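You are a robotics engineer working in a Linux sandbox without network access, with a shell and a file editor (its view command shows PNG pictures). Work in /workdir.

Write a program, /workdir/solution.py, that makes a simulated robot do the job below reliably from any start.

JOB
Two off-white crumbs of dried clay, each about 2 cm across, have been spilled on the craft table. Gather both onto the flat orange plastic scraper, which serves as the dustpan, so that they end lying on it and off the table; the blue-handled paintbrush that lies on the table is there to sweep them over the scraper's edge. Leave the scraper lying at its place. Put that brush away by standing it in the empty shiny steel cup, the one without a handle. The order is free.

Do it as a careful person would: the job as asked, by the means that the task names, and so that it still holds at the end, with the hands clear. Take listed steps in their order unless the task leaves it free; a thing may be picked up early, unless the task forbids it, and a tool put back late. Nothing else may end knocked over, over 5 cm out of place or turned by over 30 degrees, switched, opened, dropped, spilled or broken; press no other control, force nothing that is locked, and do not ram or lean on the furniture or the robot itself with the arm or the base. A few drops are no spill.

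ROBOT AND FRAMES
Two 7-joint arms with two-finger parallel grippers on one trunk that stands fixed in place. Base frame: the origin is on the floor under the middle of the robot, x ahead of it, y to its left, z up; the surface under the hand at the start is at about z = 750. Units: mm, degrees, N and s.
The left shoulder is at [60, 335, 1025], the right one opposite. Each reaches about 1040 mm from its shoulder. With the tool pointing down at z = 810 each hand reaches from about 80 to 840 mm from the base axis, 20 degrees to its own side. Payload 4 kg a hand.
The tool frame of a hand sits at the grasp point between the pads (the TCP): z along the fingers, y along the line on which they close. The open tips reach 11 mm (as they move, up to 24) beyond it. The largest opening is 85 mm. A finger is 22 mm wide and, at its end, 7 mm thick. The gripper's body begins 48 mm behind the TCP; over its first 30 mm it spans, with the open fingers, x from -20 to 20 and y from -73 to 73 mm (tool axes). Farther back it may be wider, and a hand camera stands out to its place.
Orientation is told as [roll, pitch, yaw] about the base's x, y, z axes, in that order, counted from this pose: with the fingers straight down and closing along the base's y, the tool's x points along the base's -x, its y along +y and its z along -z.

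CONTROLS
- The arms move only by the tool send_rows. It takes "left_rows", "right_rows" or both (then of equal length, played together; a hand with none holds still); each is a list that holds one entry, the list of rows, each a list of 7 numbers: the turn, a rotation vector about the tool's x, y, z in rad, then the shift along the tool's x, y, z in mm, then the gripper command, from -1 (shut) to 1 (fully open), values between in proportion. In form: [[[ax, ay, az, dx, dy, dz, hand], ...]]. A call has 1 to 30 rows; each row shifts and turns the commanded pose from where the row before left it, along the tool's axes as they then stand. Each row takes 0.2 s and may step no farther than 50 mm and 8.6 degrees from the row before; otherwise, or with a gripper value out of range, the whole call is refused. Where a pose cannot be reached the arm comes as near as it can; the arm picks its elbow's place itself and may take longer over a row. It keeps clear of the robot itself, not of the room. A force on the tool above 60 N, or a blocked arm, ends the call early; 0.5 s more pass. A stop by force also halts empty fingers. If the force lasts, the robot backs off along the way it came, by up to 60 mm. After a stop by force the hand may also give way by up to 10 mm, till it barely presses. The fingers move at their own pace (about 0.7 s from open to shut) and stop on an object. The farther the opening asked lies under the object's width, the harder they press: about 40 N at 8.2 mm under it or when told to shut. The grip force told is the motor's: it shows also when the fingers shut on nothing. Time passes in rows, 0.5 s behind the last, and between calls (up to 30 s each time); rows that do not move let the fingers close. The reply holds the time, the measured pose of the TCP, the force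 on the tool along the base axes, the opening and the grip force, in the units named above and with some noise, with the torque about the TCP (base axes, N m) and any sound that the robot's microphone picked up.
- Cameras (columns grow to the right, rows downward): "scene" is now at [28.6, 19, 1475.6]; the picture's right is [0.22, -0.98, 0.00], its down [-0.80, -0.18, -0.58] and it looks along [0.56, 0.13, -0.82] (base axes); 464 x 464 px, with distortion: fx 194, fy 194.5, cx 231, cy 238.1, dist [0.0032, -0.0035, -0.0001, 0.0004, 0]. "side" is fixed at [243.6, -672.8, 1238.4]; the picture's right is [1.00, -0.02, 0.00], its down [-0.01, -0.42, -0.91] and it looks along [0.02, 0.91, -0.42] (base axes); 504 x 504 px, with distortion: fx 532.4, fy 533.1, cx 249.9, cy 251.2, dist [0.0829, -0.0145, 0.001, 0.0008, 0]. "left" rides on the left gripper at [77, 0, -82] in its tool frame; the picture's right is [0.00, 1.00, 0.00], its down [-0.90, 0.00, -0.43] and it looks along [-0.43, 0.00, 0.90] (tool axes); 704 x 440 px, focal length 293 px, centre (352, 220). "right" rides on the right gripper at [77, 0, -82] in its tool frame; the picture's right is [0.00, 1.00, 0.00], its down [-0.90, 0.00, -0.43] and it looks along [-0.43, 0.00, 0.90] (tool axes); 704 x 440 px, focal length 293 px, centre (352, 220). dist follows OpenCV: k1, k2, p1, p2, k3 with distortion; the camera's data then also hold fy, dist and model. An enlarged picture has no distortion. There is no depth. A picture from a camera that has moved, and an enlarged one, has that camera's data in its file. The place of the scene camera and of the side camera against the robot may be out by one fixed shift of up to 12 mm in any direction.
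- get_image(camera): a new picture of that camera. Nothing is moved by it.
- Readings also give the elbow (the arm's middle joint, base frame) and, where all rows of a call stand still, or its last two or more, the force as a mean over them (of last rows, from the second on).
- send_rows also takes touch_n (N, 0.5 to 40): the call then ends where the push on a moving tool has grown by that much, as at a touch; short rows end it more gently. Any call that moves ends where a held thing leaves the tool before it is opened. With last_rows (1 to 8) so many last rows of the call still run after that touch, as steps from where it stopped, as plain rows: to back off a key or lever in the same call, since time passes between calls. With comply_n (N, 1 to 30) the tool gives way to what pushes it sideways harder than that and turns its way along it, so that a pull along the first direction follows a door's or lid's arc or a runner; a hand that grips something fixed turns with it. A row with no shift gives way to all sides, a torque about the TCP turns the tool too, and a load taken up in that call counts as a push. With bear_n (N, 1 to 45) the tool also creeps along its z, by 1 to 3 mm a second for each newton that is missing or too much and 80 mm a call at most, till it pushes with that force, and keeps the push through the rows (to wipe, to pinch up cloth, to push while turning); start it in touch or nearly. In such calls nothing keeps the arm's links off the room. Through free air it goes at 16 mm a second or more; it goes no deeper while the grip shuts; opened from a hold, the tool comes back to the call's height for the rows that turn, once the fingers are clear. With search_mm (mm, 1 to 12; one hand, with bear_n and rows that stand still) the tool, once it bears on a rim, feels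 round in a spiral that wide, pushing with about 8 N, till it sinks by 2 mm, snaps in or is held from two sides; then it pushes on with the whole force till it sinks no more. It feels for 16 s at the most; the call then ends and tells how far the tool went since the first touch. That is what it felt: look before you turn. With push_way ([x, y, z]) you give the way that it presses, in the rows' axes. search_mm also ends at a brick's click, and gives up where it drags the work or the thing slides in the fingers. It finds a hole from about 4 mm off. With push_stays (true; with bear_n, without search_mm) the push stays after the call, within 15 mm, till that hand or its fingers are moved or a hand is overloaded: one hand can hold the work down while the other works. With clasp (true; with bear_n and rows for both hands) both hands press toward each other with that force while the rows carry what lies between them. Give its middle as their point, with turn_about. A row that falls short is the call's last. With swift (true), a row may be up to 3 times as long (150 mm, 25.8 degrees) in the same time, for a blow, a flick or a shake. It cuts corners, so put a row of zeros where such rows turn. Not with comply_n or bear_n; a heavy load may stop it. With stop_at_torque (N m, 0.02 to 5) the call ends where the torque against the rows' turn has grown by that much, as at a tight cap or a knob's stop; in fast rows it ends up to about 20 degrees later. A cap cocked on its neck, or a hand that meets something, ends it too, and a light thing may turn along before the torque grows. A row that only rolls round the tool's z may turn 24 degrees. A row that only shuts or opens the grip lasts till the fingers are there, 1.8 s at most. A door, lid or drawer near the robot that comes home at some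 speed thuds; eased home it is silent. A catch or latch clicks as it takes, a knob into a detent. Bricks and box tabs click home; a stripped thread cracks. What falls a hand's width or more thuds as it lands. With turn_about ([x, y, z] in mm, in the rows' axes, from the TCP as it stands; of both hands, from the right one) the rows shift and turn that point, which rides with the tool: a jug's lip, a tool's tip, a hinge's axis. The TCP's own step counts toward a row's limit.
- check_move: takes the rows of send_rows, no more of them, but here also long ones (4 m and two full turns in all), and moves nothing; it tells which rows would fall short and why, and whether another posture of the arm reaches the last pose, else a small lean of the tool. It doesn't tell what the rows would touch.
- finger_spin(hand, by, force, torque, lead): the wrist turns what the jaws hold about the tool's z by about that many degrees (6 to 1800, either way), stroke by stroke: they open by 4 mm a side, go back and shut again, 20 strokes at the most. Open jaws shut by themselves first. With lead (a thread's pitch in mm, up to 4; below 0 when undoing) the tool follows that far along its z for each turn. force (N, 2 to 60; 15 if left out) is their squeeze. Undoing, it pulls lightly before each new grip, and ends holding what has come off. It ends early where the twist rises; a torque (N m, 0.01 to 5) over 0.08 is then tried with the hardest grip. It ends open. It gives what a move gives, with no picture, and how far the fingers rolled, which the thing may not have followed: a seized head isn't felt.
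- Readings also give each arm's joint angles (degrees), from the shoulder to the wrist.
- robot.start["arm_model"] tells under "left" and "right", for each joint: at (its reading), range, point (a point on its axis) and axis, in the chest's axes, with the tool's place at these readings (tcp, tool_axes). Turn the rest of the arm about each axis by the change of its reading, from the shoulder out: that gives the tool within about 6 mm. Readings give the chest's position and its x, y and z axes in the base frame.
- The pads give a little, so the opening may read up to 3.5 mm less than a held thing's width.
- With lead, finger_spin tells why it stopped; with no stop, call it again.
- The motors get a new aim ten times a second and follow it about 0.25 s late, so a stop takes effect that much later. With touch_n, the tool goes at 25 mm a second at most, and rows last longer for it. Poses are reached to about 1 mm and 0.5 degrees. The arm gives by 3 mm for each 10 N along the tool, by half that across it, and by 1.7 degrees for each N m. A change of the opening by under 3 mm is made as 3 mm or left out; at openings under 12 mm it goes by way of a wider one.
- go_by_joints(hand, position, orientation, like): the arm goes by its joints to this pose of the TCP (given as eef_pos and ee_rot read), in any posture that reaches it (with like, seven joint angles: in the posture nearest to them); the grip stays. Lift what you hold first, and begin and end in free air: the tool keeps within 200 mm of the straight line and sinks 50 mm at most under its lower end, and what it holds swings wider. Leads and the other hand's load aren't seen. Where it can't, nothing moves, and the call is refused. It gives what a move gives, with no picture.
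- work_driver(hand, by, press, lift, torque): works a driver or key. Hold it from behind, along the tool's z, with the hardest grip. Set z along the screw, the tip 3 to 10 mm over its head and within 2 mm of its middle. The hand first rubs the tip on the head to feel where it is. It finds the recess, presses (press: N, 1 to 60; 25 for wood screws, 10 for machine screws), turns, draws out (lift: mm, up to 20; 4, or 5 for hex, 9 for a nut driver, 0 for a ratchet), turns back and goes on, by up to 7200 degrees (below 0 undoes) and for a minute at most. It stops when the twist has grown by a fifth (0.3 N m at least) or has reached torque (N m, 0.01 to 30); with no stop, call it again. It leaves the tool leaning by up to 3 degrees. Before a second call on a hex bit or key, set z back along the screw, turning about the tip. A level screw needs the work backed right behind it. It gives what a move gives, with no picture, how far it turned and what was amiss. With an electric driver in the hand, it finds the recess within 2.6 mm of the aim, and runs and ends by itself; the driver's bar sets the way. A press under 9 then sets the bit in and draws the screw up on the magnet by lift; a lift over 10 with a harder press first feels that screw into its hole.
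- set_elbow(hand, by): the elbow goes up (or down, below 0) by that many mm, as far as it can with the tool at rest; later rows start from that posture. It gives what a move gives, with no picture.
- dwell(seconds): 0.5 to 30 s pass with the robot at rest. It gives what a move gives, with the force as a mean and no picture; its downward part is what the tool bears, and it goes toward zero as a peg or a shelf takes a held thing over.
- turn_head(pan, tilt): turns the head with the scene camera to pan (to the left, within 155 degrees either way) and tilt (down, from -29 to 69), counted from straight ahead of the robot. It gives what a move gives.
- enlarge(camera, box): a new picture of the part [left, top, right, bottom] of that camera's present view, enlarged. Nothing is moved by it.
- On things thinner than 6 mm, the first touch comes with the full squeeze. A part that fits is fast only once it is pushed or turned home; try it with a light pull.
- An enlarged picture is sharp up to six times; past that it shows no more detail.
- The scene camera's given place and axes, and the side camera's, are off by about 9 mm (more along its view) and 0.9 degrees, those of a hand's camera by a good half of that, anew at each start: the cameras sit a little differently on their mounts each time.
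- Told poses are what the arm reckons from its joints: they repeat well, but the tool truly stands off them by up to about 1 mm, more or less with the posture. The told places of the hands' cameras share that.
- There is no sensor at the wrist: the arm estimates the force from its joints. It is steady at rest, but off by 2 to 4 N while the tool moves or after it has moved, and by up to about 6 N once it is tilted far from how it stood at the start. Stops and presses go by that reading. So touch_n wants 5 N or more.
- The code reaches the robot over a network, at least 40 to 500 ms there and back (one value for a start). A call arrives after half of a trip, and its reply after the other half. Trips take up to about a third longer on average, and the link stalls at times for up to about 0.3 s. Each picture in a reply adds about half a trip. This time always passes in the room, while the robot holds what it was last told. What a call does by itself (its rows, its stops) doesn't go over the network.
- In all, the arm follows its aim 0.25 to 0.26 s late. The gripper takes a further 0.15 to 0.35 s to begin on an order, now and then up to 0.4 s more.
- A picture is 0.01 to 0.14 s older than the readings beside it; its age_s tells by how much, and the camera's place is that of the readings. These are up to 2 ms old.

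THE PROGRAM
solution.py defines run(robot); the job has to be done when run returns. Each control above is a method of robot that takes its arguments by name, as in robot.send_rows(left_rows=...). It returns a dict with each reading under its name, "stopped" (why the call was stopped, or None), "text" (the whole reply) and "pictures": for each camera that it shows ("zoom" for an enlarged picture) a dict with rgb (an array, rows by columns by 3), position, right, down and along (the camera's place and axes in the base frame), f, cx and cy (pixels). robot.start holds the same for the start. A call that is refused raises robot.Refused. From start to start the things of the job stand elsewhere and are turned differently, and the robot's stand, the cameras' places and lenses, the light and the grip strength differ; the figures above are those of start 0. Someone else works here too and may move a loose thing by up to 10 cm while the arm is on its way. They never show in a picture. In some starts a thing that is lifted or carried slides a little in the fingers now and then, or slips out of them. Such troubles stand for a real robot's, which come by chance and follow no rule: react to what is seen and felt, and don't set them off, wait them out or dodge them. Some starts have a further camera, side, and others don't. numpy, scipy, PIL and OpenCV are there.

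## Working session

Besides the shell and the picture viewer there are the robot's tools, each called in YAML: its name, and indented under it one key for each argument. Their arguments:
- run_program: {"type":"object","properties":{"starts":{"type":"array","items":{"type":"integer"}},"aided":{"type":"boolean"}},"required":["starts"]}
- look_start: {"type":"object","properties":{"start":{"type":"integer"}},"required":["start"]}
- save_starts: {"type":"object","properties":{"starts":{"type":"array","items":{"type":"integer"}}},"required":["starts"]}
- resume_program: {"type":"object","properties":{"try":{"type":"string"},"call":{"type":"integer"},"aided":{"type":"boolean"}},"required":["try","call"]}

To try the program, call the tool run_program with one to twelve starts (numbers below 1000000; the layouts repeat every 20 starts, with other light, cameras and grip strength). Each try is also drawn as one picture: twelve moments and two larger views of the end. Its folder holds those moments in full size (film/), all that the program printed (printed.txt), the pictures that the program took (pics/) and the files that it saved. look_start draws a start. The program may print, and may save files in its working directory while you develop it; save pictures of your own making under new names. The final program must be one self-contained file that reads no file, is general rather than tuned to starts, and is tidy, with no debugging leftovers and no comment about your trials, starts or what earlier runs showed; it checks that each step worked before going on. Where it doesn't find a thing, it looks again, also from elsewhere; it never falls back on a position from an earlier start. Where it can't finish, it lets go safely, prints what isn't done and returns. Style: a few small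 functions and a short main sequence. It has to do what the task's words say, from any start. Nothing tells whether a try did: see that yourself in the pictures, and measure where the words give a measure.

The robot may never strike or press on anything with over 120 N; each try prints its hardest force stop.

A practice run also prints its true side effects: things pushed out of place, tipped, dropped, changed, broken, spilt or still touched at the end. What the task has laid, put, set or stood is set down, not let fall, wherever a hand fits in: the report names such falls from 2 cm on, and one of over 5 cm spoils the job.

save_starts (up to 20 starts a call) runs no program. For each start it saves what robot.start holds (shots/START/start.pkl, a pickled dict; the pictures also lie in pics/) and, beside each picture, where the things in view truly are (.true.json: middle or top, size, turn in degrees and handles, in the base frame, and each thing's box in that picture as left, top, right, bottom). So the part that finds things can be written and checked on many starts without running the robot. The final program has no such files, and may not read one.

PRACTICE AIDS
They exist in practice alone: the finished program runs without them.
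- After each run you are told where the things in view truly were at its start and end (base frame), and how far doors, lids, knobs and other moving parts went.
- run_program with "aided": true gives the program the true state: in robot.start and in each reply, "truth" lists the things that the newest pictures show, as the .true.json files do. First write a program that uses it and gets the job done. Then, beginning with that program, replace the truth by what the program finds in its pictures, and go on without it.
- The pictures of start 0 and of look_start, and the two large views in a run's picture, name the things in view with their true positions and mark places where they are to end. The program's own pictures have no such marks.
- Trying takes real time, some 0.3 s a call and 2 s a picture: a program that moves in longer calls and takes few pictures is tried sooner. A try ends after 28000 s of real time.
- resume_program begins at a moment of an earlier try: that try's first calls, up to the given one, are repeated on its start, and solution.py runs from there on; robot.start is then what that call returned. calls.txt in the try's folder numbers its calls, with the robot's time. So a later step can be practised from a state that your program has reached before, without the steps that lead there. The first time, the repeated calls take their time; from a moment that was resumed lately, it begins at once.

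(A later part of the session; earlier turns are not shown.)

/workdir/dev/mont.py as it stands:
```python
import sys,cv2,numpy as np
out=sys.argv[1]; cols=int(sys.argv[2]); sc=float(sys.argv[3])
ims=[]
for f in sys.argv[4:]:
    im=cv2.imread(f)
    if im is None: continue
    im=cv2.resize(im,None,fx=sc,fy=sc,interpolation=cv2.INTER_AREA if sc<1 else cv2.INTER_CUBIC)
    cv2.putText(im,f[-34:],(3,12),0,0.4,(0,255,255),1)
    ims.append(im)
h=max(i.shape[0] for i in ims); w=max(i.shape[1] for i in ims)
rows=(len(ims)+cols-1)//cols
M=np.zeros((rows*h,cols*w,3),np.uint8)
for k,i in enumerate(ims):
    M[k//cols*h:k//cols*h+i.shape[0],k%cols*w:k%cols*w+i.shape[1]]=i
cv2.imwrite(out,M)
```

View /workdir/dev/m1.png

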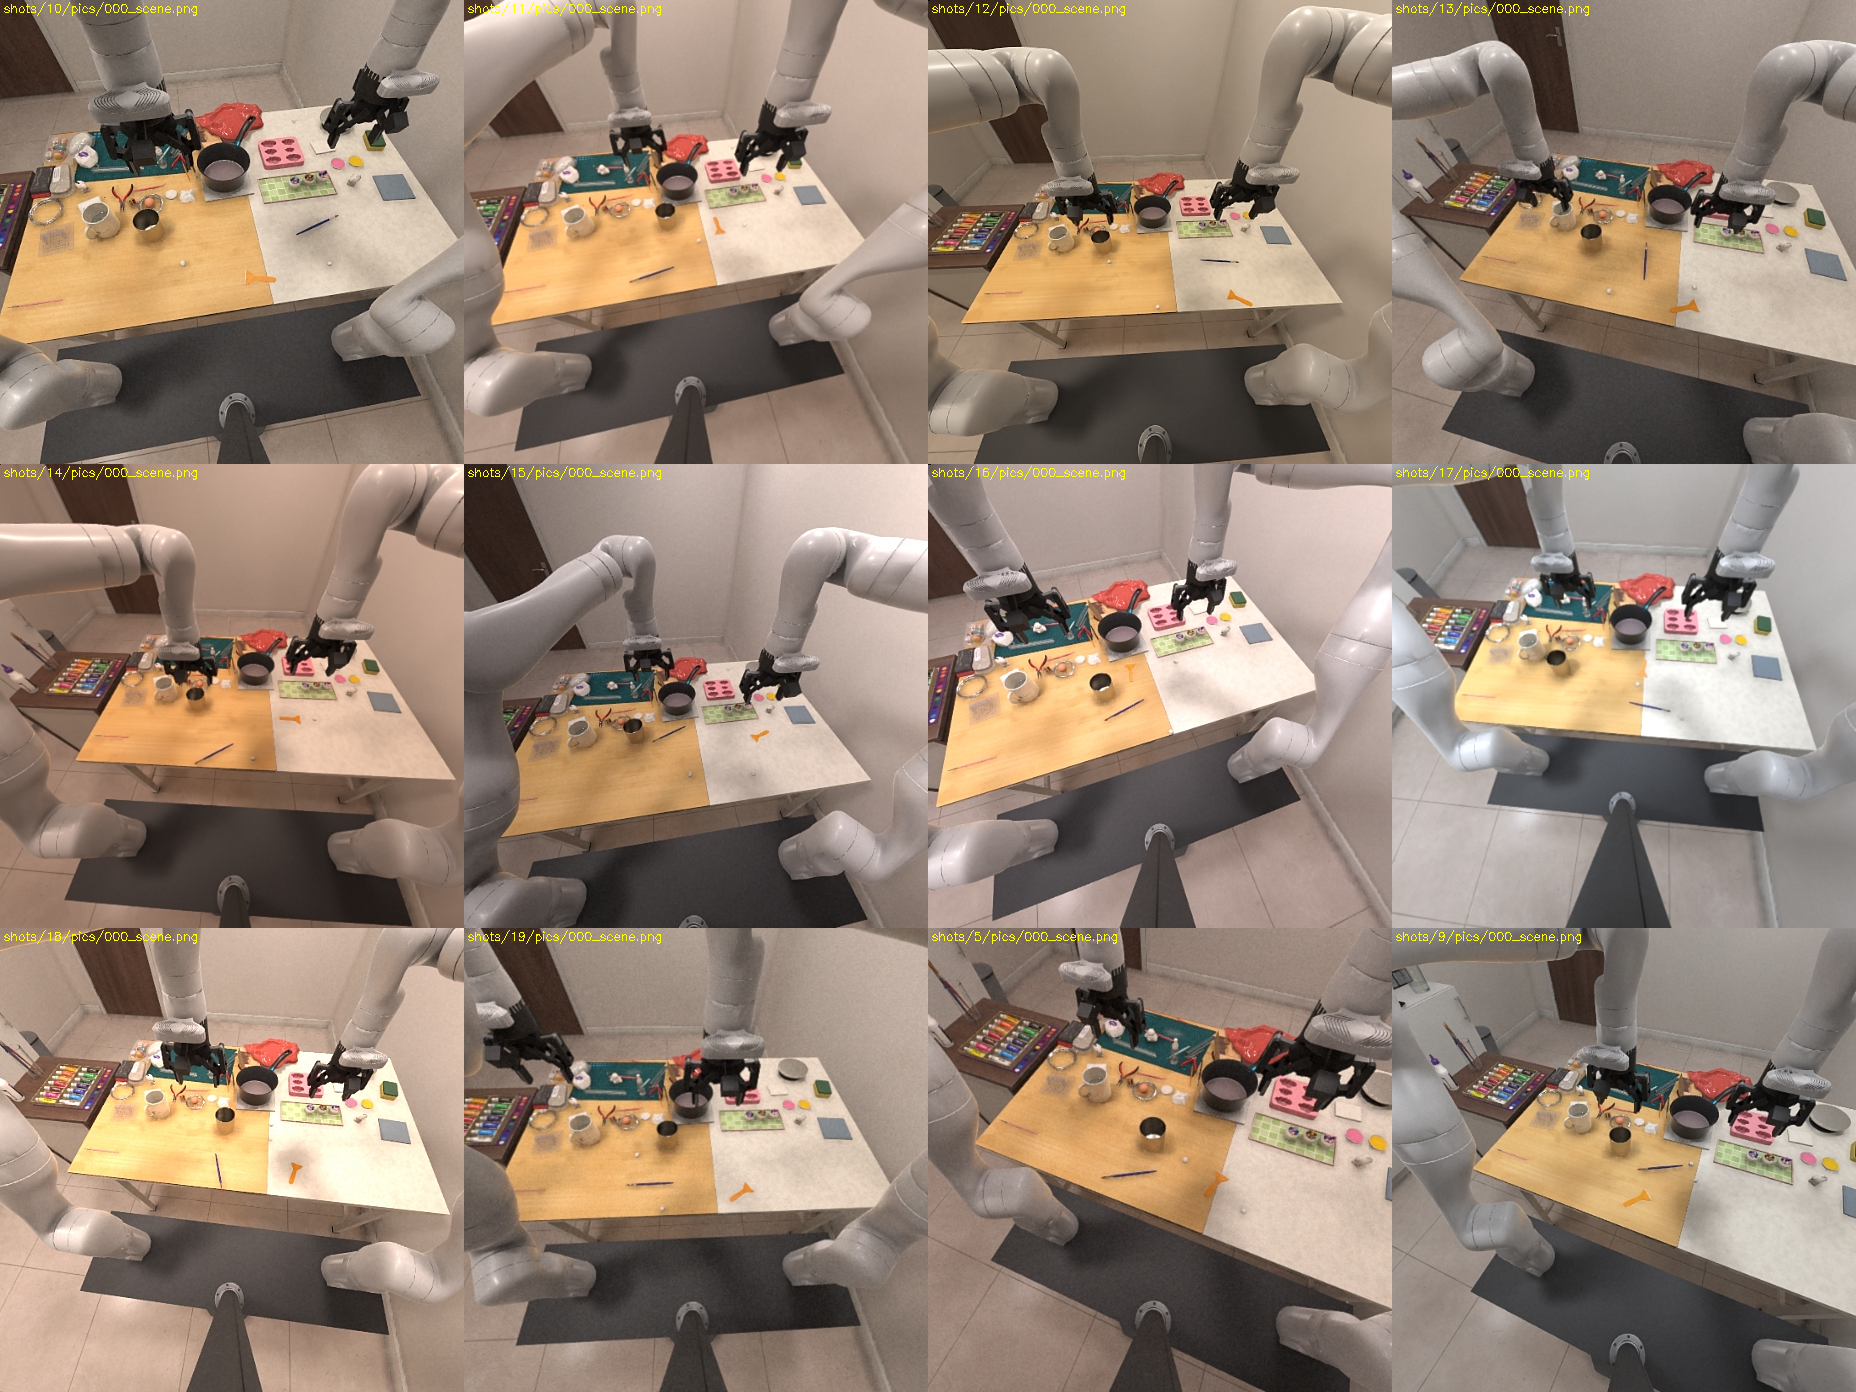

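```bash
cd /workdir; cat > dev/lib0.py <<'E'
import numpy as np, cv2, pickle
from scipy.spatial.transform import Rotation as Rot
R0=np.diag([-1.,1,-1]); Z=np.array([0,0,1.])
def unit(v): v=np.asarray(v,float); return v/np.linalg.norm(v)
def dirv(deg): return np.array([np.cos(np.radians(deg)),np.sin(np.radians(deg)),0])
def frame(az,tilt=0):
    u=dirv(az); a=np.radians(tilt)
    z=-np.cos(a)*Z+np.sin(a)*u; x=np.cos(a)*u+np.sin(a)*Z
    return np.c_[x,np.cross(z,x),z]
def euler(R): return Rot.from_matrix(R@R0).as_euler('xyz',degrees=True)
class Bot:
    def __init__(s,robot):
        s.r=robot; s.st=robot.start; s.grip={h:(1. if s.st[h+'_width']>80 else -1.) for h in('left','right')}
    def pose(s,h):
        return np.array(s.st[h+'_eef_pos'],float), Rot.from_euler('xyz',s.st[h+'_ee_rot'],degrees=True).as_matrix()@R0
    def call(s,name,**k):
        o=getattr(s.r,name)(**k)
        if 'left_eef_pos' in o: s.st=o
        return o
    def rows(s,h,way,step=40,turn=8):
        p,R=s.pose(h); rows=[]
        for q,Q in way:
            q=np.array(q,float); Q=R if Q is None else Q
            w=Rot.from_matrix(R.T@Q).as_rotvec()
            n=int(max(1,np.ceil(np.linalg.norm(q-p)/step),np.ceil(np.degrees(np.linalg.norm(w))/turn)))
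            d=(q-p)/n
            for i in range(n):
                rows.append([*(w/n),*(R.T@d),s.grip[h]]); R=R@Rot.from_rotvec(w/n).as_matrix()
            p=q
        return [[float(v) for v in r] for r in rows]
    def move(s,h,way,step=40,turn=8,**k):
        rows=s.rows(h,way,step,turn)
        for i in range(0,len(rows),30):
            o=s.call('send_rows',**{h+'_rows':[rows[i:i+30]]},**k)
            if o['stopped']: break
        p,R=s.pose(h)
        print('move',h,np.round(way[-1][0],1),'->',p,np.round(euler(R),1),'F',s.st[h+'_force'],'q',s.st[h+'_joint angles'],o['stopped'],list(o.get('pictures',{})))
        return o
    def jaws(s,h,w):
        s.grip[h]=float(np.clip(w/42.5-1,-1,1))
        o=s.call('send_rows',**{h+'_rows':[[[0,0,0,0,0,0,s.grip[h]]]]})
        print('jaws',s.st[h+'_width'],s.st[h+'_finger_force'],s.st[h+'_force']); return o
    def go(s,h,p,R,like=None):
        k={} if like is None else {'like':list(like)}
        o=s.call('go_by_joints',hand=h,position=[float(v) for v in p],orientation=[float(v) for v in euler(R)],**k)
        print('go',h,np.round(p,1),s.st[h+'_eef_pos'],s.st[h+'_joint angles'],o['stopped']); return o
def things(o,name): 
    t=o['truth']; t=t['things'] if isinstance(t,dict) else t
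    return [x for x in t if name in x['name']]
def proj(c,P):
    d=np.asarray(P,float)-c['position']; z=d@c['along']
    return np.array([c['cx']+c['f']*(d@c['right'])/z,c['cy']+c['f']*(d@c['down'])/z])
def zoom(b,h,c,P,r):
    u,v=proj(c,P); 
    box=[int(max(0,u-r)),int(max(0,v-r)),int(min(704,u+r)),int(min(440,v+r))]
    o=b.r.enlarge(camera=h,box=box); return o
E
cat > dev/e1.py <<'E'
def run(robot):
    b=Bot(robot); st=robot.start
    print(st['truth'])
    sc=things(st,'scraper')[0]; br=things(st,'paintbrush')[0]; cr=things(st,'crumb')
    h='right'
    P=np.array(sc['centre'])
    o=b.move(h,[(P+[40,0,100],frame(180))]); print(o['text'])
    o=b.call('get_image',camera=h); print(o['text'], list(o)); c=o['pictures'][h]
    o=zoom(b,h,c,P,100); print(o['text'],{k:(v.shape if k=='rgb' else v) for k,v in o['pictures']['zoom'].items()})
    P=(np.array(cr[0]['centre'])+cr[1]['centre'])/2
    b.move(h,[(P+[0,0,100],frame(180))])
    c=b.call('get_image',camera=h)['pictures'][h]
    zoom(b,h,c,P,70)
    P=np.array(br['centre'])
    b.move(h,[(P+[0,-20,130],frame(180))])
    c=b.call('get_image',camera=h)['pictures'][h]
    zoom(b,h,c,P,130)
    zoom(b,h,c,P+dirv(br['yaw'])*65,50)
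    o=robot.check_move(right_rows=[[[0,0,0,0,0,-50,1],[0,0,-1.5,0,0,0,1],[0,0,0,-600,0,0,1]]]); print(o)
    o=robot.check_move(right_rows=[[[0,0,0,0,0,-50,1],[0,0,1.5,0,0,0,1]]]); print(o)
    o=robot.check_move(right_rows=[[[0,0,0,0,0,-250,1],[0,0,0,0,250,0,1]]]); print(o)
    c=b.call('get_image',camera='side')['pictures']['side']
    u,v=proj(c,sc['centre']); robot.enlarge(camera='side',box=[int(u-42),int(v-42),int(u+42),int(v+42)])
    u,v=proj(c,cr[0]['centre']); robot.enlarge(camera='side',box=[int(u-42),int(v-42),int(u+42),int(v+42)])
E
cat dev/lib0.py dev/e1.py > solution.py
```

```text
(no output)
```

run_program:
  starts: [0]
  aided: true

```text
start 0: the program ran to its end; ended at 8 s after 16 calls; force stops 0; side effects: none; picture: runs/002_start0/film.png
truly, at the start (base frame, mm): blue paintbrush middle [463.0, 31.0, 754.0], turned -80.0 degrees; clay crumb middle [350.0, 45.0, 757.0], turned -141.0 degrees; orange plastic scraper middle [351.0, -141.0, 751.0], turned 57.0 degrees; clay crumb middle [344.0, 93.0, 756.0], turned -99.0 degrees; steel tool cup middle [475.0, 196.0, 795.0], turned -116.0 degrees; clay berry pot middle [663.0, -228.0, 775.0], turned 170.0 degrees; checked drying tray middle [660.0, -240.0, 754.0], turned 90.0 degrees; clay pebble pot middle [669.0, -284.0, 775.0], turned 130.0 degrees
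truly, at the end (base frame, mm): blue paintbrush middle [463.0, 31.0, 754.0], turned -80.0 degrees; clay crumb middle [350.0, 45.0, 757.0], turned -141.0 degrees; orange plastic scraper middle [351.0, -141.0, 751.0], turned 57.0 degrees; clay crumb middle [344.0, 93.0, 756.0], turned -99.0 degrees; steel tool cup middle [475.0, 196.0, 795.0], turned -116.0 degrees; crumpled tissue middle [682.0, 176.0, 760.0]; white tile middle [738.0, 22.0, 755.0], turned 93.0 degrees; black saucepan middle [805.0, -21.0, 817.0], turned -36.0 degrees; clay berry pot middle [663.0, -228.0, 775.0], turned 170.0 degrees; checked drying tray middle [660.0, -240.0, 754.0], turned 90.0 degrees; white clay disc middle [698.0, 233.0, 754.0]; clay pebble pot middle [669.0, -284.0, 775.0], turned 130.0 degrees; peach clay ball middle [662.0, 311.0, 765.0]; small wire coil middle [664.0, 308.0, 755.0], turned 90.0 degrees; orange paintbrush middle [808.0, 171.0, 755.0], turned -168.0 degrees; black rubber shaper middle [831.0, 143.0, 753.0], turned -170.0 degrees
re reaches the last pose from here)', 'truth': [{'name': 'blue paintbrush', 'centre': [463.0, 31.0, 754.0], 'size': [175.0, 9.0, 8.0], 'yaw': -80.0, 'tilt': 1, 'foot_top_z': [749.0, 759.0]}, {'name': 'clay crumb', 'centre': [350.0, 45.0, 757.0], 'size': [20.0, 19.0, 14.0], 'yaw': -141.0, 'tilt': 0, 'foot_top_z': [750.0, 764.0]}, {'name': 'orange plastic scraper', 'centre': [351.0, -141.0, 751.0], 'size': [97.0, 48.0, 2.0], 'yaw': 57.0, 'tilt': 0, 'foot_top_z': [750.0, 752.0]}, {'name': 'clay crumb', 'centre': [344.0, 93.0, 756.0], 'size': [17.0, 17.0, 12.0], 'yaw': -99.0, 'tilt': 1, 'foot_top_z': [750.0, 762.0]}, {'name': 'steel tool cup', 'centre': [475.0, 196.0, 795.0], 'size': [82.0, 80.0, 90.0], 'yaw': -116.0, 'tilt': 0, 'foot_top_z':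 [750.0, 840.0]}, {'name': 'crumpled tissue', 'centre': [682.0, 176.0, 760.0], 'corners': [[660.0, 199.0, 750.0], [655.0, 149.0, 750.0], [712.0, 146.0, 750.0], [708.0, 202.0, 750.0]], 'top_z': 775.0}, {'name': 'white tile', 'centre': [738.0, 22.0, 755.0], 'size': [185.0, 185.0, 11.0], 'yaw': 93.0, 'tilt': 0, 'foot_top_z': [750.0, 761.0]}, {'name': 'black saucepan', 'centre': [805.0, -21.0, 817.0], 'size': [351.0, 185.0, 111.0], 'yaw': -36.0, 'tilt': 0, 'foot_top_z': [761.0, 872.0]}, {'name': 'clay berry pot', 'centre': [663.0, -228.0, 775.0], 'size': [44.0, 44.0, 44.0], 'yaw': 170.0, 'tilt': 0, 'foot_top_z': [753.0, 797.0]}, {'name': 'checked drying tray', 'centre': [660.0, -240.0, 754.0], 'size': [280.0, 120.0, 9.0], 'yaw': 90.0, 'tilt': 0, 'foot_top_z': [750.0, 759.0]}, {'name': 'white clay disc', 'centre': [698.0, 233.0, 754.0], 'corners': [[676.0, 228.0, 753.0], [703.0, 211.0, 753.0], [718.0, 241.0, 753.0], [692.0, 255.0, 753.0]], 'top_z': 759.0}, {'name': 'clay pebble pot', 'centre': [669.0, -284.0, 775.0], 'size': [44.0, 44.0, 43.0], 'yaw': 130.0, 'tilt': 0, 'foot_top_z': [753.0, 796.0]}, {'name': 'peach clay ball', 'centre': [662.0, 311.0, 765.0], 'corners': [[647.0, 318.0, 767.0], [654.0, 295.0, 767.0], [677.0, 303.0, 766.0], [672.0, 325.0, 767.0]], 'top_z': 783.0}, {'name': 'small wire coil', 'centre': [664.0, 308.0, 755.0], 'size': [94.0, 92.0, 10.0], 'yaw': 90.0, 'tilt': 0, 'foot_top_z': [750.0, 760.0]}, {'name': 'orange paintbrush', 'centre': [808.0, 171.0, 755.0], 'size': [115.0, 6.0, 6.0], 'yaw': -168.0, 'tilt': 1, 'foot_top_z': [751.0, 759.0]}, {'name': 'black rubber shaper', 'centre': [831.0, 143.0, 753.0], 'size': [145.0, 7.0, 7.0], 'yaw': -170.0, 'tilt': 0, 'foot_top_z': [749.0, 757.0]}], 'pictures': {}}
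```

```bash
cd /workdir; ls runs/002_start0 runs/002_start0/pics; cat runs/002_start0/calls.txt | cut -c1-200; sed "s/'truth': .*//" runs/002_start0/printed.txt | tail -n +2 | cut -c1-700
```

```text
runs/002_start0:
calls.txt
film
film.png
pics
printed.txt
solution.py

runs/002_start0/pics:
000_left.json
000_left.png
000_right.json
000_right.png
000_scene.json
000_scene.png
000_side.json
000_side.png
002_right.json
002_right.png
003_zoom.json
003_zoom.png
005_right.json
005_right.png
006_zoom.json
006_zoom.png
009_right.json
009_right.png
010_zoom.json
010_zoom.png
011_zoom.json
011_zoom.png
015_side.json
015_side.png
016_zoom.json
016_zoom.png
017_zoom.json
017_zoom.png
1 2.2 s send_rows
2 2.3 s get_image
3 2.5 s enlarge
4 4.4 s send_rows
5 4.7 s get_image
6 4.9 s enlarge
7 6.4 s send_rows
8 6.5 s get_image
9 6.7 s enlarge
10 6.9 s enlarge
11 7.1 s check_move
12 7.2 s check_move
13 7.3 s check_move
14 7.4 s get_image
15 7.6 s enlarge
16 7.8 s enlarge
move right [ 391. -141.  851.] -> [ 390.  -140.9  851.4] [0. 0. 0.] F [1.2, 0.4, 1.2] q [7.7, 29.2, -30.0, 114.4, 21.5, 41.9, 129.2] None []
time_s: 2.2
left_eef_pos: [392.2, 240.0, 1143.5]
left_ee_rot: [0.0, 0.0, 0.1]
left_force: [-0.4, 0.2, 0.2]
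left_torque: [-0.03, -0.04, 0.03]
left_width: 85.2
left_finger_force: 0.1
left_joint angles: [3.9, 4.5, -12.2, 84.0, 1.0, 91.6, 163.8]
left_elbow: [91.9, 333.2, 1444.2]
right_eef_pos: [390.0, -140.9, 851.4]
right_ee_rot: [0.0, 0.0, 0.0]
right_force: [1.2, 0.4, 1.2]
right_torque: [-0.12, 0.26, -0.08]
right_width: 85.2
right_finger_force: 0.1
right_joint angles: [7.7, 29.2, -30.0, 114.4, 21.5, 41.9, 129.2]
right_elbow: [261.9, -309.0, 1393.9]
right joints allow a turn about the tool's z of: [360.0, -90.0]
chest position: [-0.1, -0.1, 1024.7]
chest axes: [[1.0, 0.0, 0.0], [0.0, 1.0, 0.0], [0.0, 0.0, 1.0]]
head pan, tilt: [12.6, 54.7]
taken ['stopped', 'text', 'taken', 'truth', 'pictures']
2.20 times; it has an f, cx and cy of its own {'position': array([ 313.4, -140.7,  934.4]), 'right': array([3.0e-04, 1.0e+00, 1.1e-03]), 'down': array([ 9.030e-01, -8.000e-04,  4.297e-01]), 'along': array([ 4.297e-01,  9.000e-04, -9.030e-01]), 'f': 645.5, 'cx': 354.2, 'cy': 380.6, 'age_s': 0.119, 'rgb': (440, 704, 3)}
move right [347.   69.  856.5] -> [348.2  69.4 856.8] [-0.2 -0.1  0. ] F [-0.2, 1.3, 0.7] q [37.0, 39.7, -27.8, 92.0, 21.8, 53.9, 107.5] None []
move right [463.  11. 884.] -> [462.4  10.6 883.5] [0.2 0.2 0.1] F [1.3, 1.1, 0.4] q [23.3, 41.7, -29.4, 82.6, 21.5, 61.4, 123.3] None []
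{'stopped': None, 'text': 'right hand would fall short: row 3 (row 3: joint 6, 7 at its end (1 is at the shoulder); short by 570.0 mm and 0.0 degrees; no clear posture reaches the last pose from here)', 'right hand would fall short': 'row 3 (row 3: joint 6, 7 at its end (1 is at the shoulder); short by 570.0 mm and 0.0 degrees; no clear posture reaches the last pose from here)', 
{'stopped': None, 'text': 'every row is in reach', 'every row is in reach': '', 
{'stopped': None, 'text': 'right hand would fall short: row 2 (row 2: joint 6 at its end (1 is at the shoulder); short by 141.0 mm and 0.0 degrees; no clear posture reaches the last pose from here)', 'right hand would fall short': 'row 2 (row 2: joint 6 at its end (1 is at the shoulder); short by 141.0 mm and 0.0 degrees; no clear posture reaches the last pose from here)', 
```

```bash
cd /workdir; P=runs/002_start0/pics; python3 dev/mont.py dev/m1.png 2 1 $P/003_zoom.png $P/006_zoom.png $P/010_zoom.png $P/011_zoom.png $P/016_zoom.png $P/017_zoom.png
```

```text
(no output)
```

View /workdir/dev/m1.png

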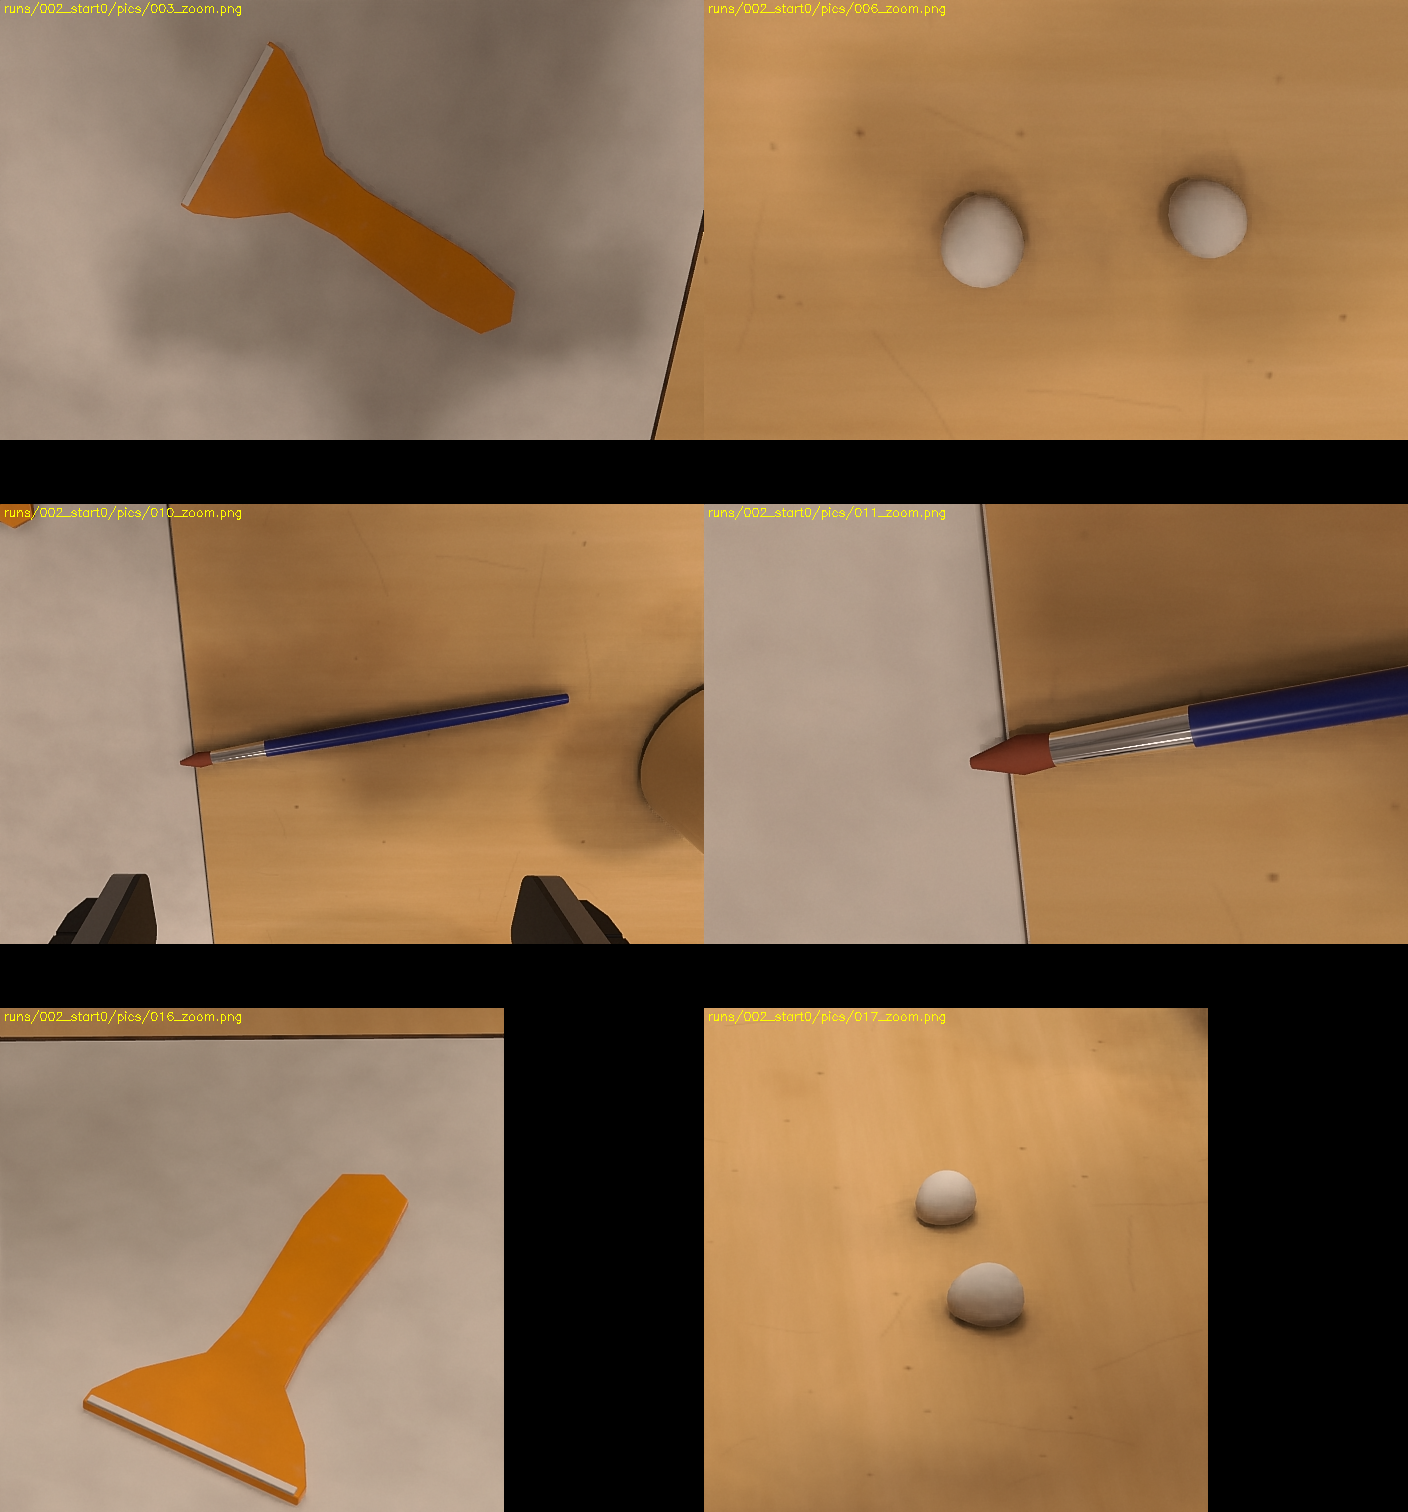

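```bash
cd /workdir; cat > dev/e2.py <<'E'
def show(b,tag):
    o=b.st
    print(tag,[(t['name'][-7:],t['centre'],t['yaw'],t['tilt'],t['foot_top_z']) for n in('blue paint','crumb','scraper') for t in things(o,n)])
def run(robot):
    b=Bot(robot); st=robot.start
    sc=things(st,'scraper')[0]; br=things(st,'blue paint')[0]; cr=things(st,'crumb')
    h='left'; a=18; az=br['yaw']
    P=np.array(br['centre']); P[2]=750
    b.move('right',[([350,-400,1050],None)])
    b.move(h,[(P+[0,0,120],frame(az,a))])
    b.jaws(h,25)
    b.move(h,[(P+[0,0,35],None)])
    b.move(h,[(P+[0,0,15],None)],step=2,touch_n=5)
    p,R=b.pose(h)
    b.call('dwell',seconds=0.5); print(b.st['left_force'],b.st['left_eef_pos'])
    b.move(h,[(p+[0,0,2.0],None)])
    b.call('get_image',camera=h)
    b.jaws(h,0)
    p,R=b.pose(h)
    tip=P+dirv(az)*87.5+[0,0,4]; t=R.T@(tip-p); print('tip',t)
    b.call('get_image',camera=h)
    b.move(h,[(p+[0,0,60],None)])
    show(b,'lifted')
    b.call('get_image',camera=h); b.call('get_image',camera='side')
    pickle.dump(t,open('t.pkl','wb'))
    bd=np.array([np.cos(np.radians(a)),0,np.sin(np.radians(a))])
    con=t-bd*12
    def stroke(c,q,side,hgt=6.0):
        c=np.array([*c[:2],750+hgt]); q=np.array([*q[:2],750+hgt]); d=unit(q-c)
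        az=np.degrees(np.arctan2(d[1],d[0]))+90*side
        R=frame(az,0); off=R@con
        p,_=b.pose(h)
        b.move(h,[(np.r_[p[:2],max(p[2],830)],None),(c-d*25-off+[0,0,30],R)])
        b.move(h,[(c-d*25-off,R)])
        b.call('get_image',camera=h)
        b.move(h,[(q-d*13-off,R)],step=8)
        b.call('get_image',camera=h); b.call('get_image',camera='side')
        show(b,'after %s'%np.round(q))
        b.move(h,[(q-d*20-off,R),(q-d*20-off+[0,0,30],R)])
    def crumb():
        return np.array([t for t in things(b.st,'crumb') if t['size'][0]>18][0]['centre'])
    stroke(cr[0]['centre'],[310,-60],1)
    stroke(crumb(),[275,-180],1)
    stroke(crumb(),[305,-211],1)
    stroke(crumb(),[330,-172],-1)
E
cat dev/lib0.py dev/e2.py > solution.py
```

```text
(no output)
```

run_program:
  starts: [0]
  aided: true

```text
start 0: the program ran to its end; ended at 49 s after 41 calls; force stops 0; side effects: blue brush is still touched; picture: runs/003_start0/film.png
truly, at the start (base frame, mm): blue paintbrush middle [463.0, 31.0, 754.0], turned -80.0 degrees; clay crumb middle [350.0, 45.0, 757.0], turned -141.0 degrees; orange plastic scraper middle [351.0, -141.0, 751.0], turned 57.0 degrees; clay crumb middle [344.0, 93.0, 756.0], turned -99.0 degrees; steel tool cup middle [475.0, 196.0, 795.0], turned -116.0 degrees; clay berry pot middle [663.0, -228.0, 775.0], turned 170.0 degrees; checked drying tray middle [660.0, -240.0, 754.0], turned 90.0 degrees; clay pebble pot middle [669.0, -284.0, 775.0], turned 130.0 degrees
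truly, at the end (base frame, mm): blue paintbrush middle [260.0, -145.0, 809.0], turned -36.0 degrees; clay crumb middle [324.0, -170.0, 757.0], turned -175.0 degrees; orange plastic scraper middle [362.0, -127.0, 751.0], turned 53.0 degrees; steel tool cup middle [475.0, 196.0, 795.0], turned -116.0 degrees; unpainted puppy figurine middle [638.0, -450.0, 776.0], turned 100.0 degrees; clay berry pot middle [663.0, -228.0, 775.0], turned 170.0 degrees; checked drying tray middle [660.0, -240.0, 754.0], turned 90.0 degrees; clay pebble pot middle [669.0, -284.0, 775.0], turned 130.0 degrees; clay flower pot middle [675.0, -340.0, 775.0], turned 90.0 degrees; grey work tile middle [600.0, -600.0, 753.0], turned 85.0 degrees
, -27.7, 36.0, -21.4] None []
move left [ 215.2 -152.7  802.5] -> [ 215.3 -151.8  801.9] [-1.00e-01 -2.00e-01  1.67e+02] F [0.7, -1.0, -2.0] q [89.9, 45.1, 29.6, 93.2, -27.7, 49.3, -36.1] None []
after [ 275. -180.  756.] [('ntbrush', [208.0, -150.0, 779.0], -12.0, 19, [748.0, 810.0]), ('y crumb', [266.0, -174.0, 757.0], 165.0, 0, [750.0, 764.0]), ('y crumb', [344.0, 93.0, 756.0], -99.0, 1, [750.0, 762.0]), ('scraper', [351.0, -141.0, 751.0], 57.0, 0, [750.0, 752.0])]
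move left [ 216.8 -145.9  832.5] -> [ 216.9 -146.   833.2] [-1.000e-01  3.000e-01  1.666e+02] F [-0.1, -1.4, -1.5] q [90.8, 41.7, 31.0, 93.2, -25.3, 52.2, -37.1] None []
move left [ 203.6 -203.6  832.5] -> [ 203.6 -204.3  832.5] [  -0.2   -0.3 -133.5] F [0.4, -0.7, -1.6] q [92.8, 47.8, 33.4, 81.3, -28.7, 59.5, -99.9] None []
move left [ 203.6 -203.6  802.5] -> [ 204.2 -202.8  802.2] [   0.     0.  -133.5] F [0.8, -0.1, 0.1] q [92.5, 50.1, 32.3, 82.9, -29.8, 55.6, -99.0] None []
move left [ 251.3 -248.8  802.5] -> [ 251.1 -248.1  802.2] [-1.000e-01  0.000e+00 -1.335e+02] F [-1.2, -0.6, 0.4] q [86.4, 56.3, 31.9, 68.0, -29.5, 63.5, -99.7] None []
after [ 305. -211.  756.] [('ntbrush', [246.0, -254.0, 780.0], 47.0, 19, [749.0, 810.0]), ('y crumb', [300.0, -213.0, 757.0], 166.0, 0, [750.0, 764.0]), ('y crumb', [344.0, 93.0, 756.0], -99.0, 1, [750.0, 762.0]), ('scraper', [351.0, -141.0, 751.0], 57.0, 0, [750.0, 752.0])]
move left [ 246.2 -244.   832.5] -> [ 245.6 -244.3  833.2] [   0.     0.  -133.5] F [0.8, -1.8, -1.8] q [87.2, 53.4, 32.5, 68.2, -28.2, 66.1, -100.6] None []
move left [ 233.2 -195.2  832.5] -> [ 233.8 -195.6  832.3] [-1.000e-01  3.000e-01  1.439e+02] F [0.4, -1.1, -1.4] q [78.8, 44.9, 12.5, 81.0, -10.4, 55.0, -27.7] None []
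move left [ 233.2 -195.2  802.5] -> [ 232.6 -195.6  802.5] [-1.000e-01 -3.000e-01  1.439e+02] F [-0.8, -0.8, -0.7] q [78.1, 47.6, 11.6, 81.8, -11.1, 52.1, -27.2] None []
move left [ 270.3 -144.5  802.5] -> [ 270.  -144.   802.4] [ 2.000e-01 -1.000e-01  1.439e+02] F [-0.6, -1.2, 0.2] q [72.5, 43.9, 10.9, 90.2, -10.5, 46.9, -21.2] None []
after [ 330. -172.  756.] [('ntbrush', [264.0, -140.0, 779.0], -36.0, 21, [749.0, 810.0]), ('y crumb', [324.0, -170.0, 757.0], -175.0, 0, [750.0, 764.0]), ('y crumb', [344.0, 93.0, 756.0], -99.0, 1, [750.0, 762.0]), ('scraper', [362.0, -127.0, 751.0], 53.0, 0, [750.0, 752.0])]
move left [ 266.2 -150.2  832.5] -> [ 265.7 -149.7  831.9] [ -0.3   0.3 143.9] F [-1.0, -2.5, -0.5] q [74.7, 41.6, 13.0, 88.3, -10.5, 51.3, -22.2] None []
```

```bash
cd /workdir; cat runs/003_start0/printed.txt | head -32 | cut -c1-330; ls runs/003_start0/pics | grep png | tr '\n' ' '; P=runs/003_start0/pics; python3 dev/mont.py dev/m1.png 3 0.85 $(ls $P/0*_left.png | tail -n +2)
```

```text
move right [ 350 -400 1050] -> [ 350.2 -400.7 1049.5] [ 0.2 -0.2  0. ] F [0.3, 1.4, -0.4] q [-90.7, 17.2, -93.9, 105.0, 17.5, 76.7, 172.6] None []
move left [463.  31. 870.] -> [462.4  31.1 869.6] [1.000e-01 1.810e+01 1.002e+02] F [0.5, -0.7, -0.5] q [24.4, 30.9, -4.7, 104.3, -20.5, 35.3, 67.4] None []
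jaws 24.8 0.2 [0.7, 0.3, 0.1]
move left [463.  31. 785.] -> [463.2  30.6 784.8] [1.000e-01 1.810e+01 1.002e+02] F [-0.2, -0.8, 0.0] q [22.4, 40.7, -7.8, 107.8, -24.7, 22.5, 74.2] None []
move left [463.  31. 765.] -> [462.5  31.1 775.9] [ -0.   18.1 100.2] F [0.3, 0.1, -0.1] q [22.0, 41.8, -8.4, 108.1, -24.8, 21.0, 74.6] stopped in row 7 (left hand): the force on the tool changed by as much as was asked; the commanded pose now lies on the row's line, as far along as the tool got []
[0.3, 0.1, -0.3] [462.5, 31.0, 776.0]
move left [462.5  31.1 777.9] -> [462.6  31.1 778.1] [ -0.   18.1 100.2] F [0.9, -0.5, -1.0] q [22.0, 41.5, -8.3, 108.1, -24.7, 21.2, 74.4] None []
jaws 8.4 39.7 [1.0, -0.5, -0.8]
tip [ 7.58121283e+01 -7.05377703e-02  5.02390857e+01]
move left [462.6  31.1 838.2] -> [462.3  31.  838.2] [  0.   18.  100.2] F [0.2, -1.8, -0.7] q [24.0, 34.2, -5.4, 106.0, -22.2, 30.4, 69.9] None []
lifted [('ntbrush', [462.0, 31.0, 814.0], -79.0, 8, [809.0, 820.0]), ('y crumb', [350.0, 45.0, 757.0], -141.0, 0, [750.0, 764.0]), ('y crumb', [344.0, 93.0, 756.0], -99.0, 1, [750.0, 762.0]), ('scraper', [351.0, -141.0, 751.0], 57.0, 0, [750.0, 752.0])]
move left [298.7  91.2 832.5] -> [299.6  91.9 832.1] [  0.    0.  158.8] F [2.8, -1.2, -0.4] q [66.2, 25.6, 28.5, 124.8, -21.5, 34.3, -1.0] None []
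move left [298.7  91.2 802.5] -> [298.4  91.4 802.5] [0.000e+00 1.000e-01 1.593e+02] F [-1.6, -2.4, 0.5] q [63.3, 29.6, 24.7, 126.5, -25.5, 28.4, 1.8] None []
move left [254.4 -25.  802.5] -> [253.7 -25.3 802.2] [-1.000e-01  1.000e-01  1.593e+02] F [0.7, -1.5, -0.6] q [79.5, 35.2, 25.8, 114.1, -24.9, 36.1, -16.7] None []
after [310. -60. 756.] [('ntbrush', [247.0, -23.0, 779.0], -20.0, 19, [749.0, 810.0]), ('y crumb', [304.0, -56.0, 757.0], -166.0, 0, [750.0, 764.0]), ('y crumb', [344.0, 93.0, 756.0], -99.0, 1, [750.0, 762.0]), ('scraper', [351.0, -141.0, 751.0], 57.0, 0, [750.0, 752.0])]
move left [256.9 -18.5 832.5] -> [257.5 -18.  832.6] [ 1.00e-01 -2.00e-01  1.59e+02] F [0.6, -1.5, -2.5] q [80.9, 31.5, 29.2, 113.5, -23.3, 40.8, -16.4] None []
move left [247.  -17.1 832.5] -> [247.2 -17.3 832.1] [-1.000e-01  3.000e-01  1.667e+02] F [0.7, -0.5, -1.9] q [84.2, 31.4, 31.5, 114.7, -24.4, 40.4, -24.2] None []
move left [247.  -17.1 802.5] -> [246.9 -17.1 802.9] [ 1.000e-01 -2.000e-01  1.669e+02] F [0.0, -1.3, -0.3] q [81.3, 34.7, 28.2, 116.0, -27.7, 36.0, -21.4] None []
move left [ 215.2 -152.7  802.5] -> [ 215.3 -151.8  801.9] [-1.00e-01 -2.00e-01  1.67e+02] F [0.7, -1.0, -2.0] q [89.9, 45.1, 29.6, 93.2, -27.7, 49.3, -36.1] None []
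after [ 275. -180.  756.] [('ntbrush', [208.0, -150.0, 779.0], -12.0, 19, [748.0, 810.0]), ('y crumb', [266.0, -174.0, 757.0], 165.0, 0, [750.0, 764.0]), ('y crumb', [344.0, 93.0, 756.0], -99.0, 1, [750.0, 762.0]), ('scraper', [351.0, -141.0, 751.0], 57.0, 0, [750.0, 752.0])]
move left [ 216.8 -145.9  832.5] -> [ 216.9 -146.   833.2] [-1.000e-01  3.000e-01  1.666e+02] F [-0.1, -1.4, -1.5] q [90.8, 41.7, 31.0, 93.2, -25.3, 52.2, -37.1] None []
move left [ 203.6 -203.6  832.5] -> [ 203.6 -204.3  832.5] [  -0.2   -0.3 -133.5] F [0.4, -0.7, -1.6] q [92.8, 47.8, 33.4, 81.3, -28.7, 59.5, -99.9] None []
move left [ 203.6 -203.6  802.5] -> [ 204.2 -202.8  802.2] [   0.     0.  -133.5] F [0.8, -0.1, 0.1] q [92.5, 50.1, 32.3, 82.9, -29.8, 55.6, -99.0] None []
move left [ 251.3 -248.8  802.5] -> [ 251.1 -248.1  802.2] [-1.000e-01  0.000e+00 -1.335e+02] F [-1.2, -0.6, 0.4] q [86.4, 56.3, 31.9, 68.0, -29.5, 63.5, -99.7] None []
after [ 305. -211.  756.] [('ntbrush', [246.0, -254.0, 780.0], 47.0, 19, [749.0, 810.0]), ('y crumb', [300.0, -213.0, 757.0], 166.0, 0, [750.0, 764.0]), ('y crumb', [344.0, 93.0, 756.0], -99.0, 1, [750.0, 762.0]), ('scraper', [351.0, -141.0, 751.0], 57.0, 0, [750.0, 752.0])]
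move left [ 246.2 -244.   832.5] -> [ 245.6 -244.3  833.2] [   0.     0.  -133.5] F [0.8, -1.8, -1.8] q [87.2, 53.4, 32.5, 68.2, -28.2, 66.1, -100.6] None []
move left [ 233.2 -195.2  832.5] -> [ 233.8 -195.6  832.3] [-1.000e-01  3.000e-01  1.439e+02] F [0.4, -1.1, -1.4] q [78.8, 44.9, 12.5, 81.0, -10.4, 55.0, -27.7] None []
move left [ 233.2 -195.2  802.5] -> [ 232.6 -195.6  802.5] [-1.000e-01 -3.000e-01  1.439e+02] F [-0.8, -0.8, -0.7] q [78.1, 47.6, 11.6, 81.8, -11.1, 52.1, -27.2] None []
move left [ 270.3 -144.5  802.5] -> [ 270.  -144.   802.4] [ 2.000e-01 -1.000e-01  1.439e+02] F [-0.6, -1.2, 0.2] q [72.5, 43.9, 10.9, 90.2, -10.5, 46.9, -21.2] None []
after [ 330. -172.  756.] [('ntbrush', [264.0, -140.0, 779.0], -36.0, 21, [749.0, 810.0]), ('y crumb', [324.0, -170.0, 757.0], -175.0, 0, [750.0, 764.0]), ('y crumb', [344.0, 93.0, 756.0], -99.0, 1, [750.0, 762.0]), ('scraper', [362.0, -127.0, 751.0], 53.0, 0, [750.0, 752.0])]
move left [ 266.2 -150.2  832.5] -> [ 265.7 -149.7  831.9] [ -0.3   0.3 143.9] F [-1.0, -2.5, -0.5] q [74.7, 41.6, 13.0, 88.3, -10.5, 51.3, -22.2] None []
000_left.png 000_right.png 000_scene.png 000_side.png 010_left.png 012_left.png 014_left.png 015_side.png 019_left.png 022_left.png 023_side.png 027_left.png 030_left.png 031_side.png 035_left.png 038_left.png 039_side.png 044_left.png 046_left.png 047_side.png 
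```

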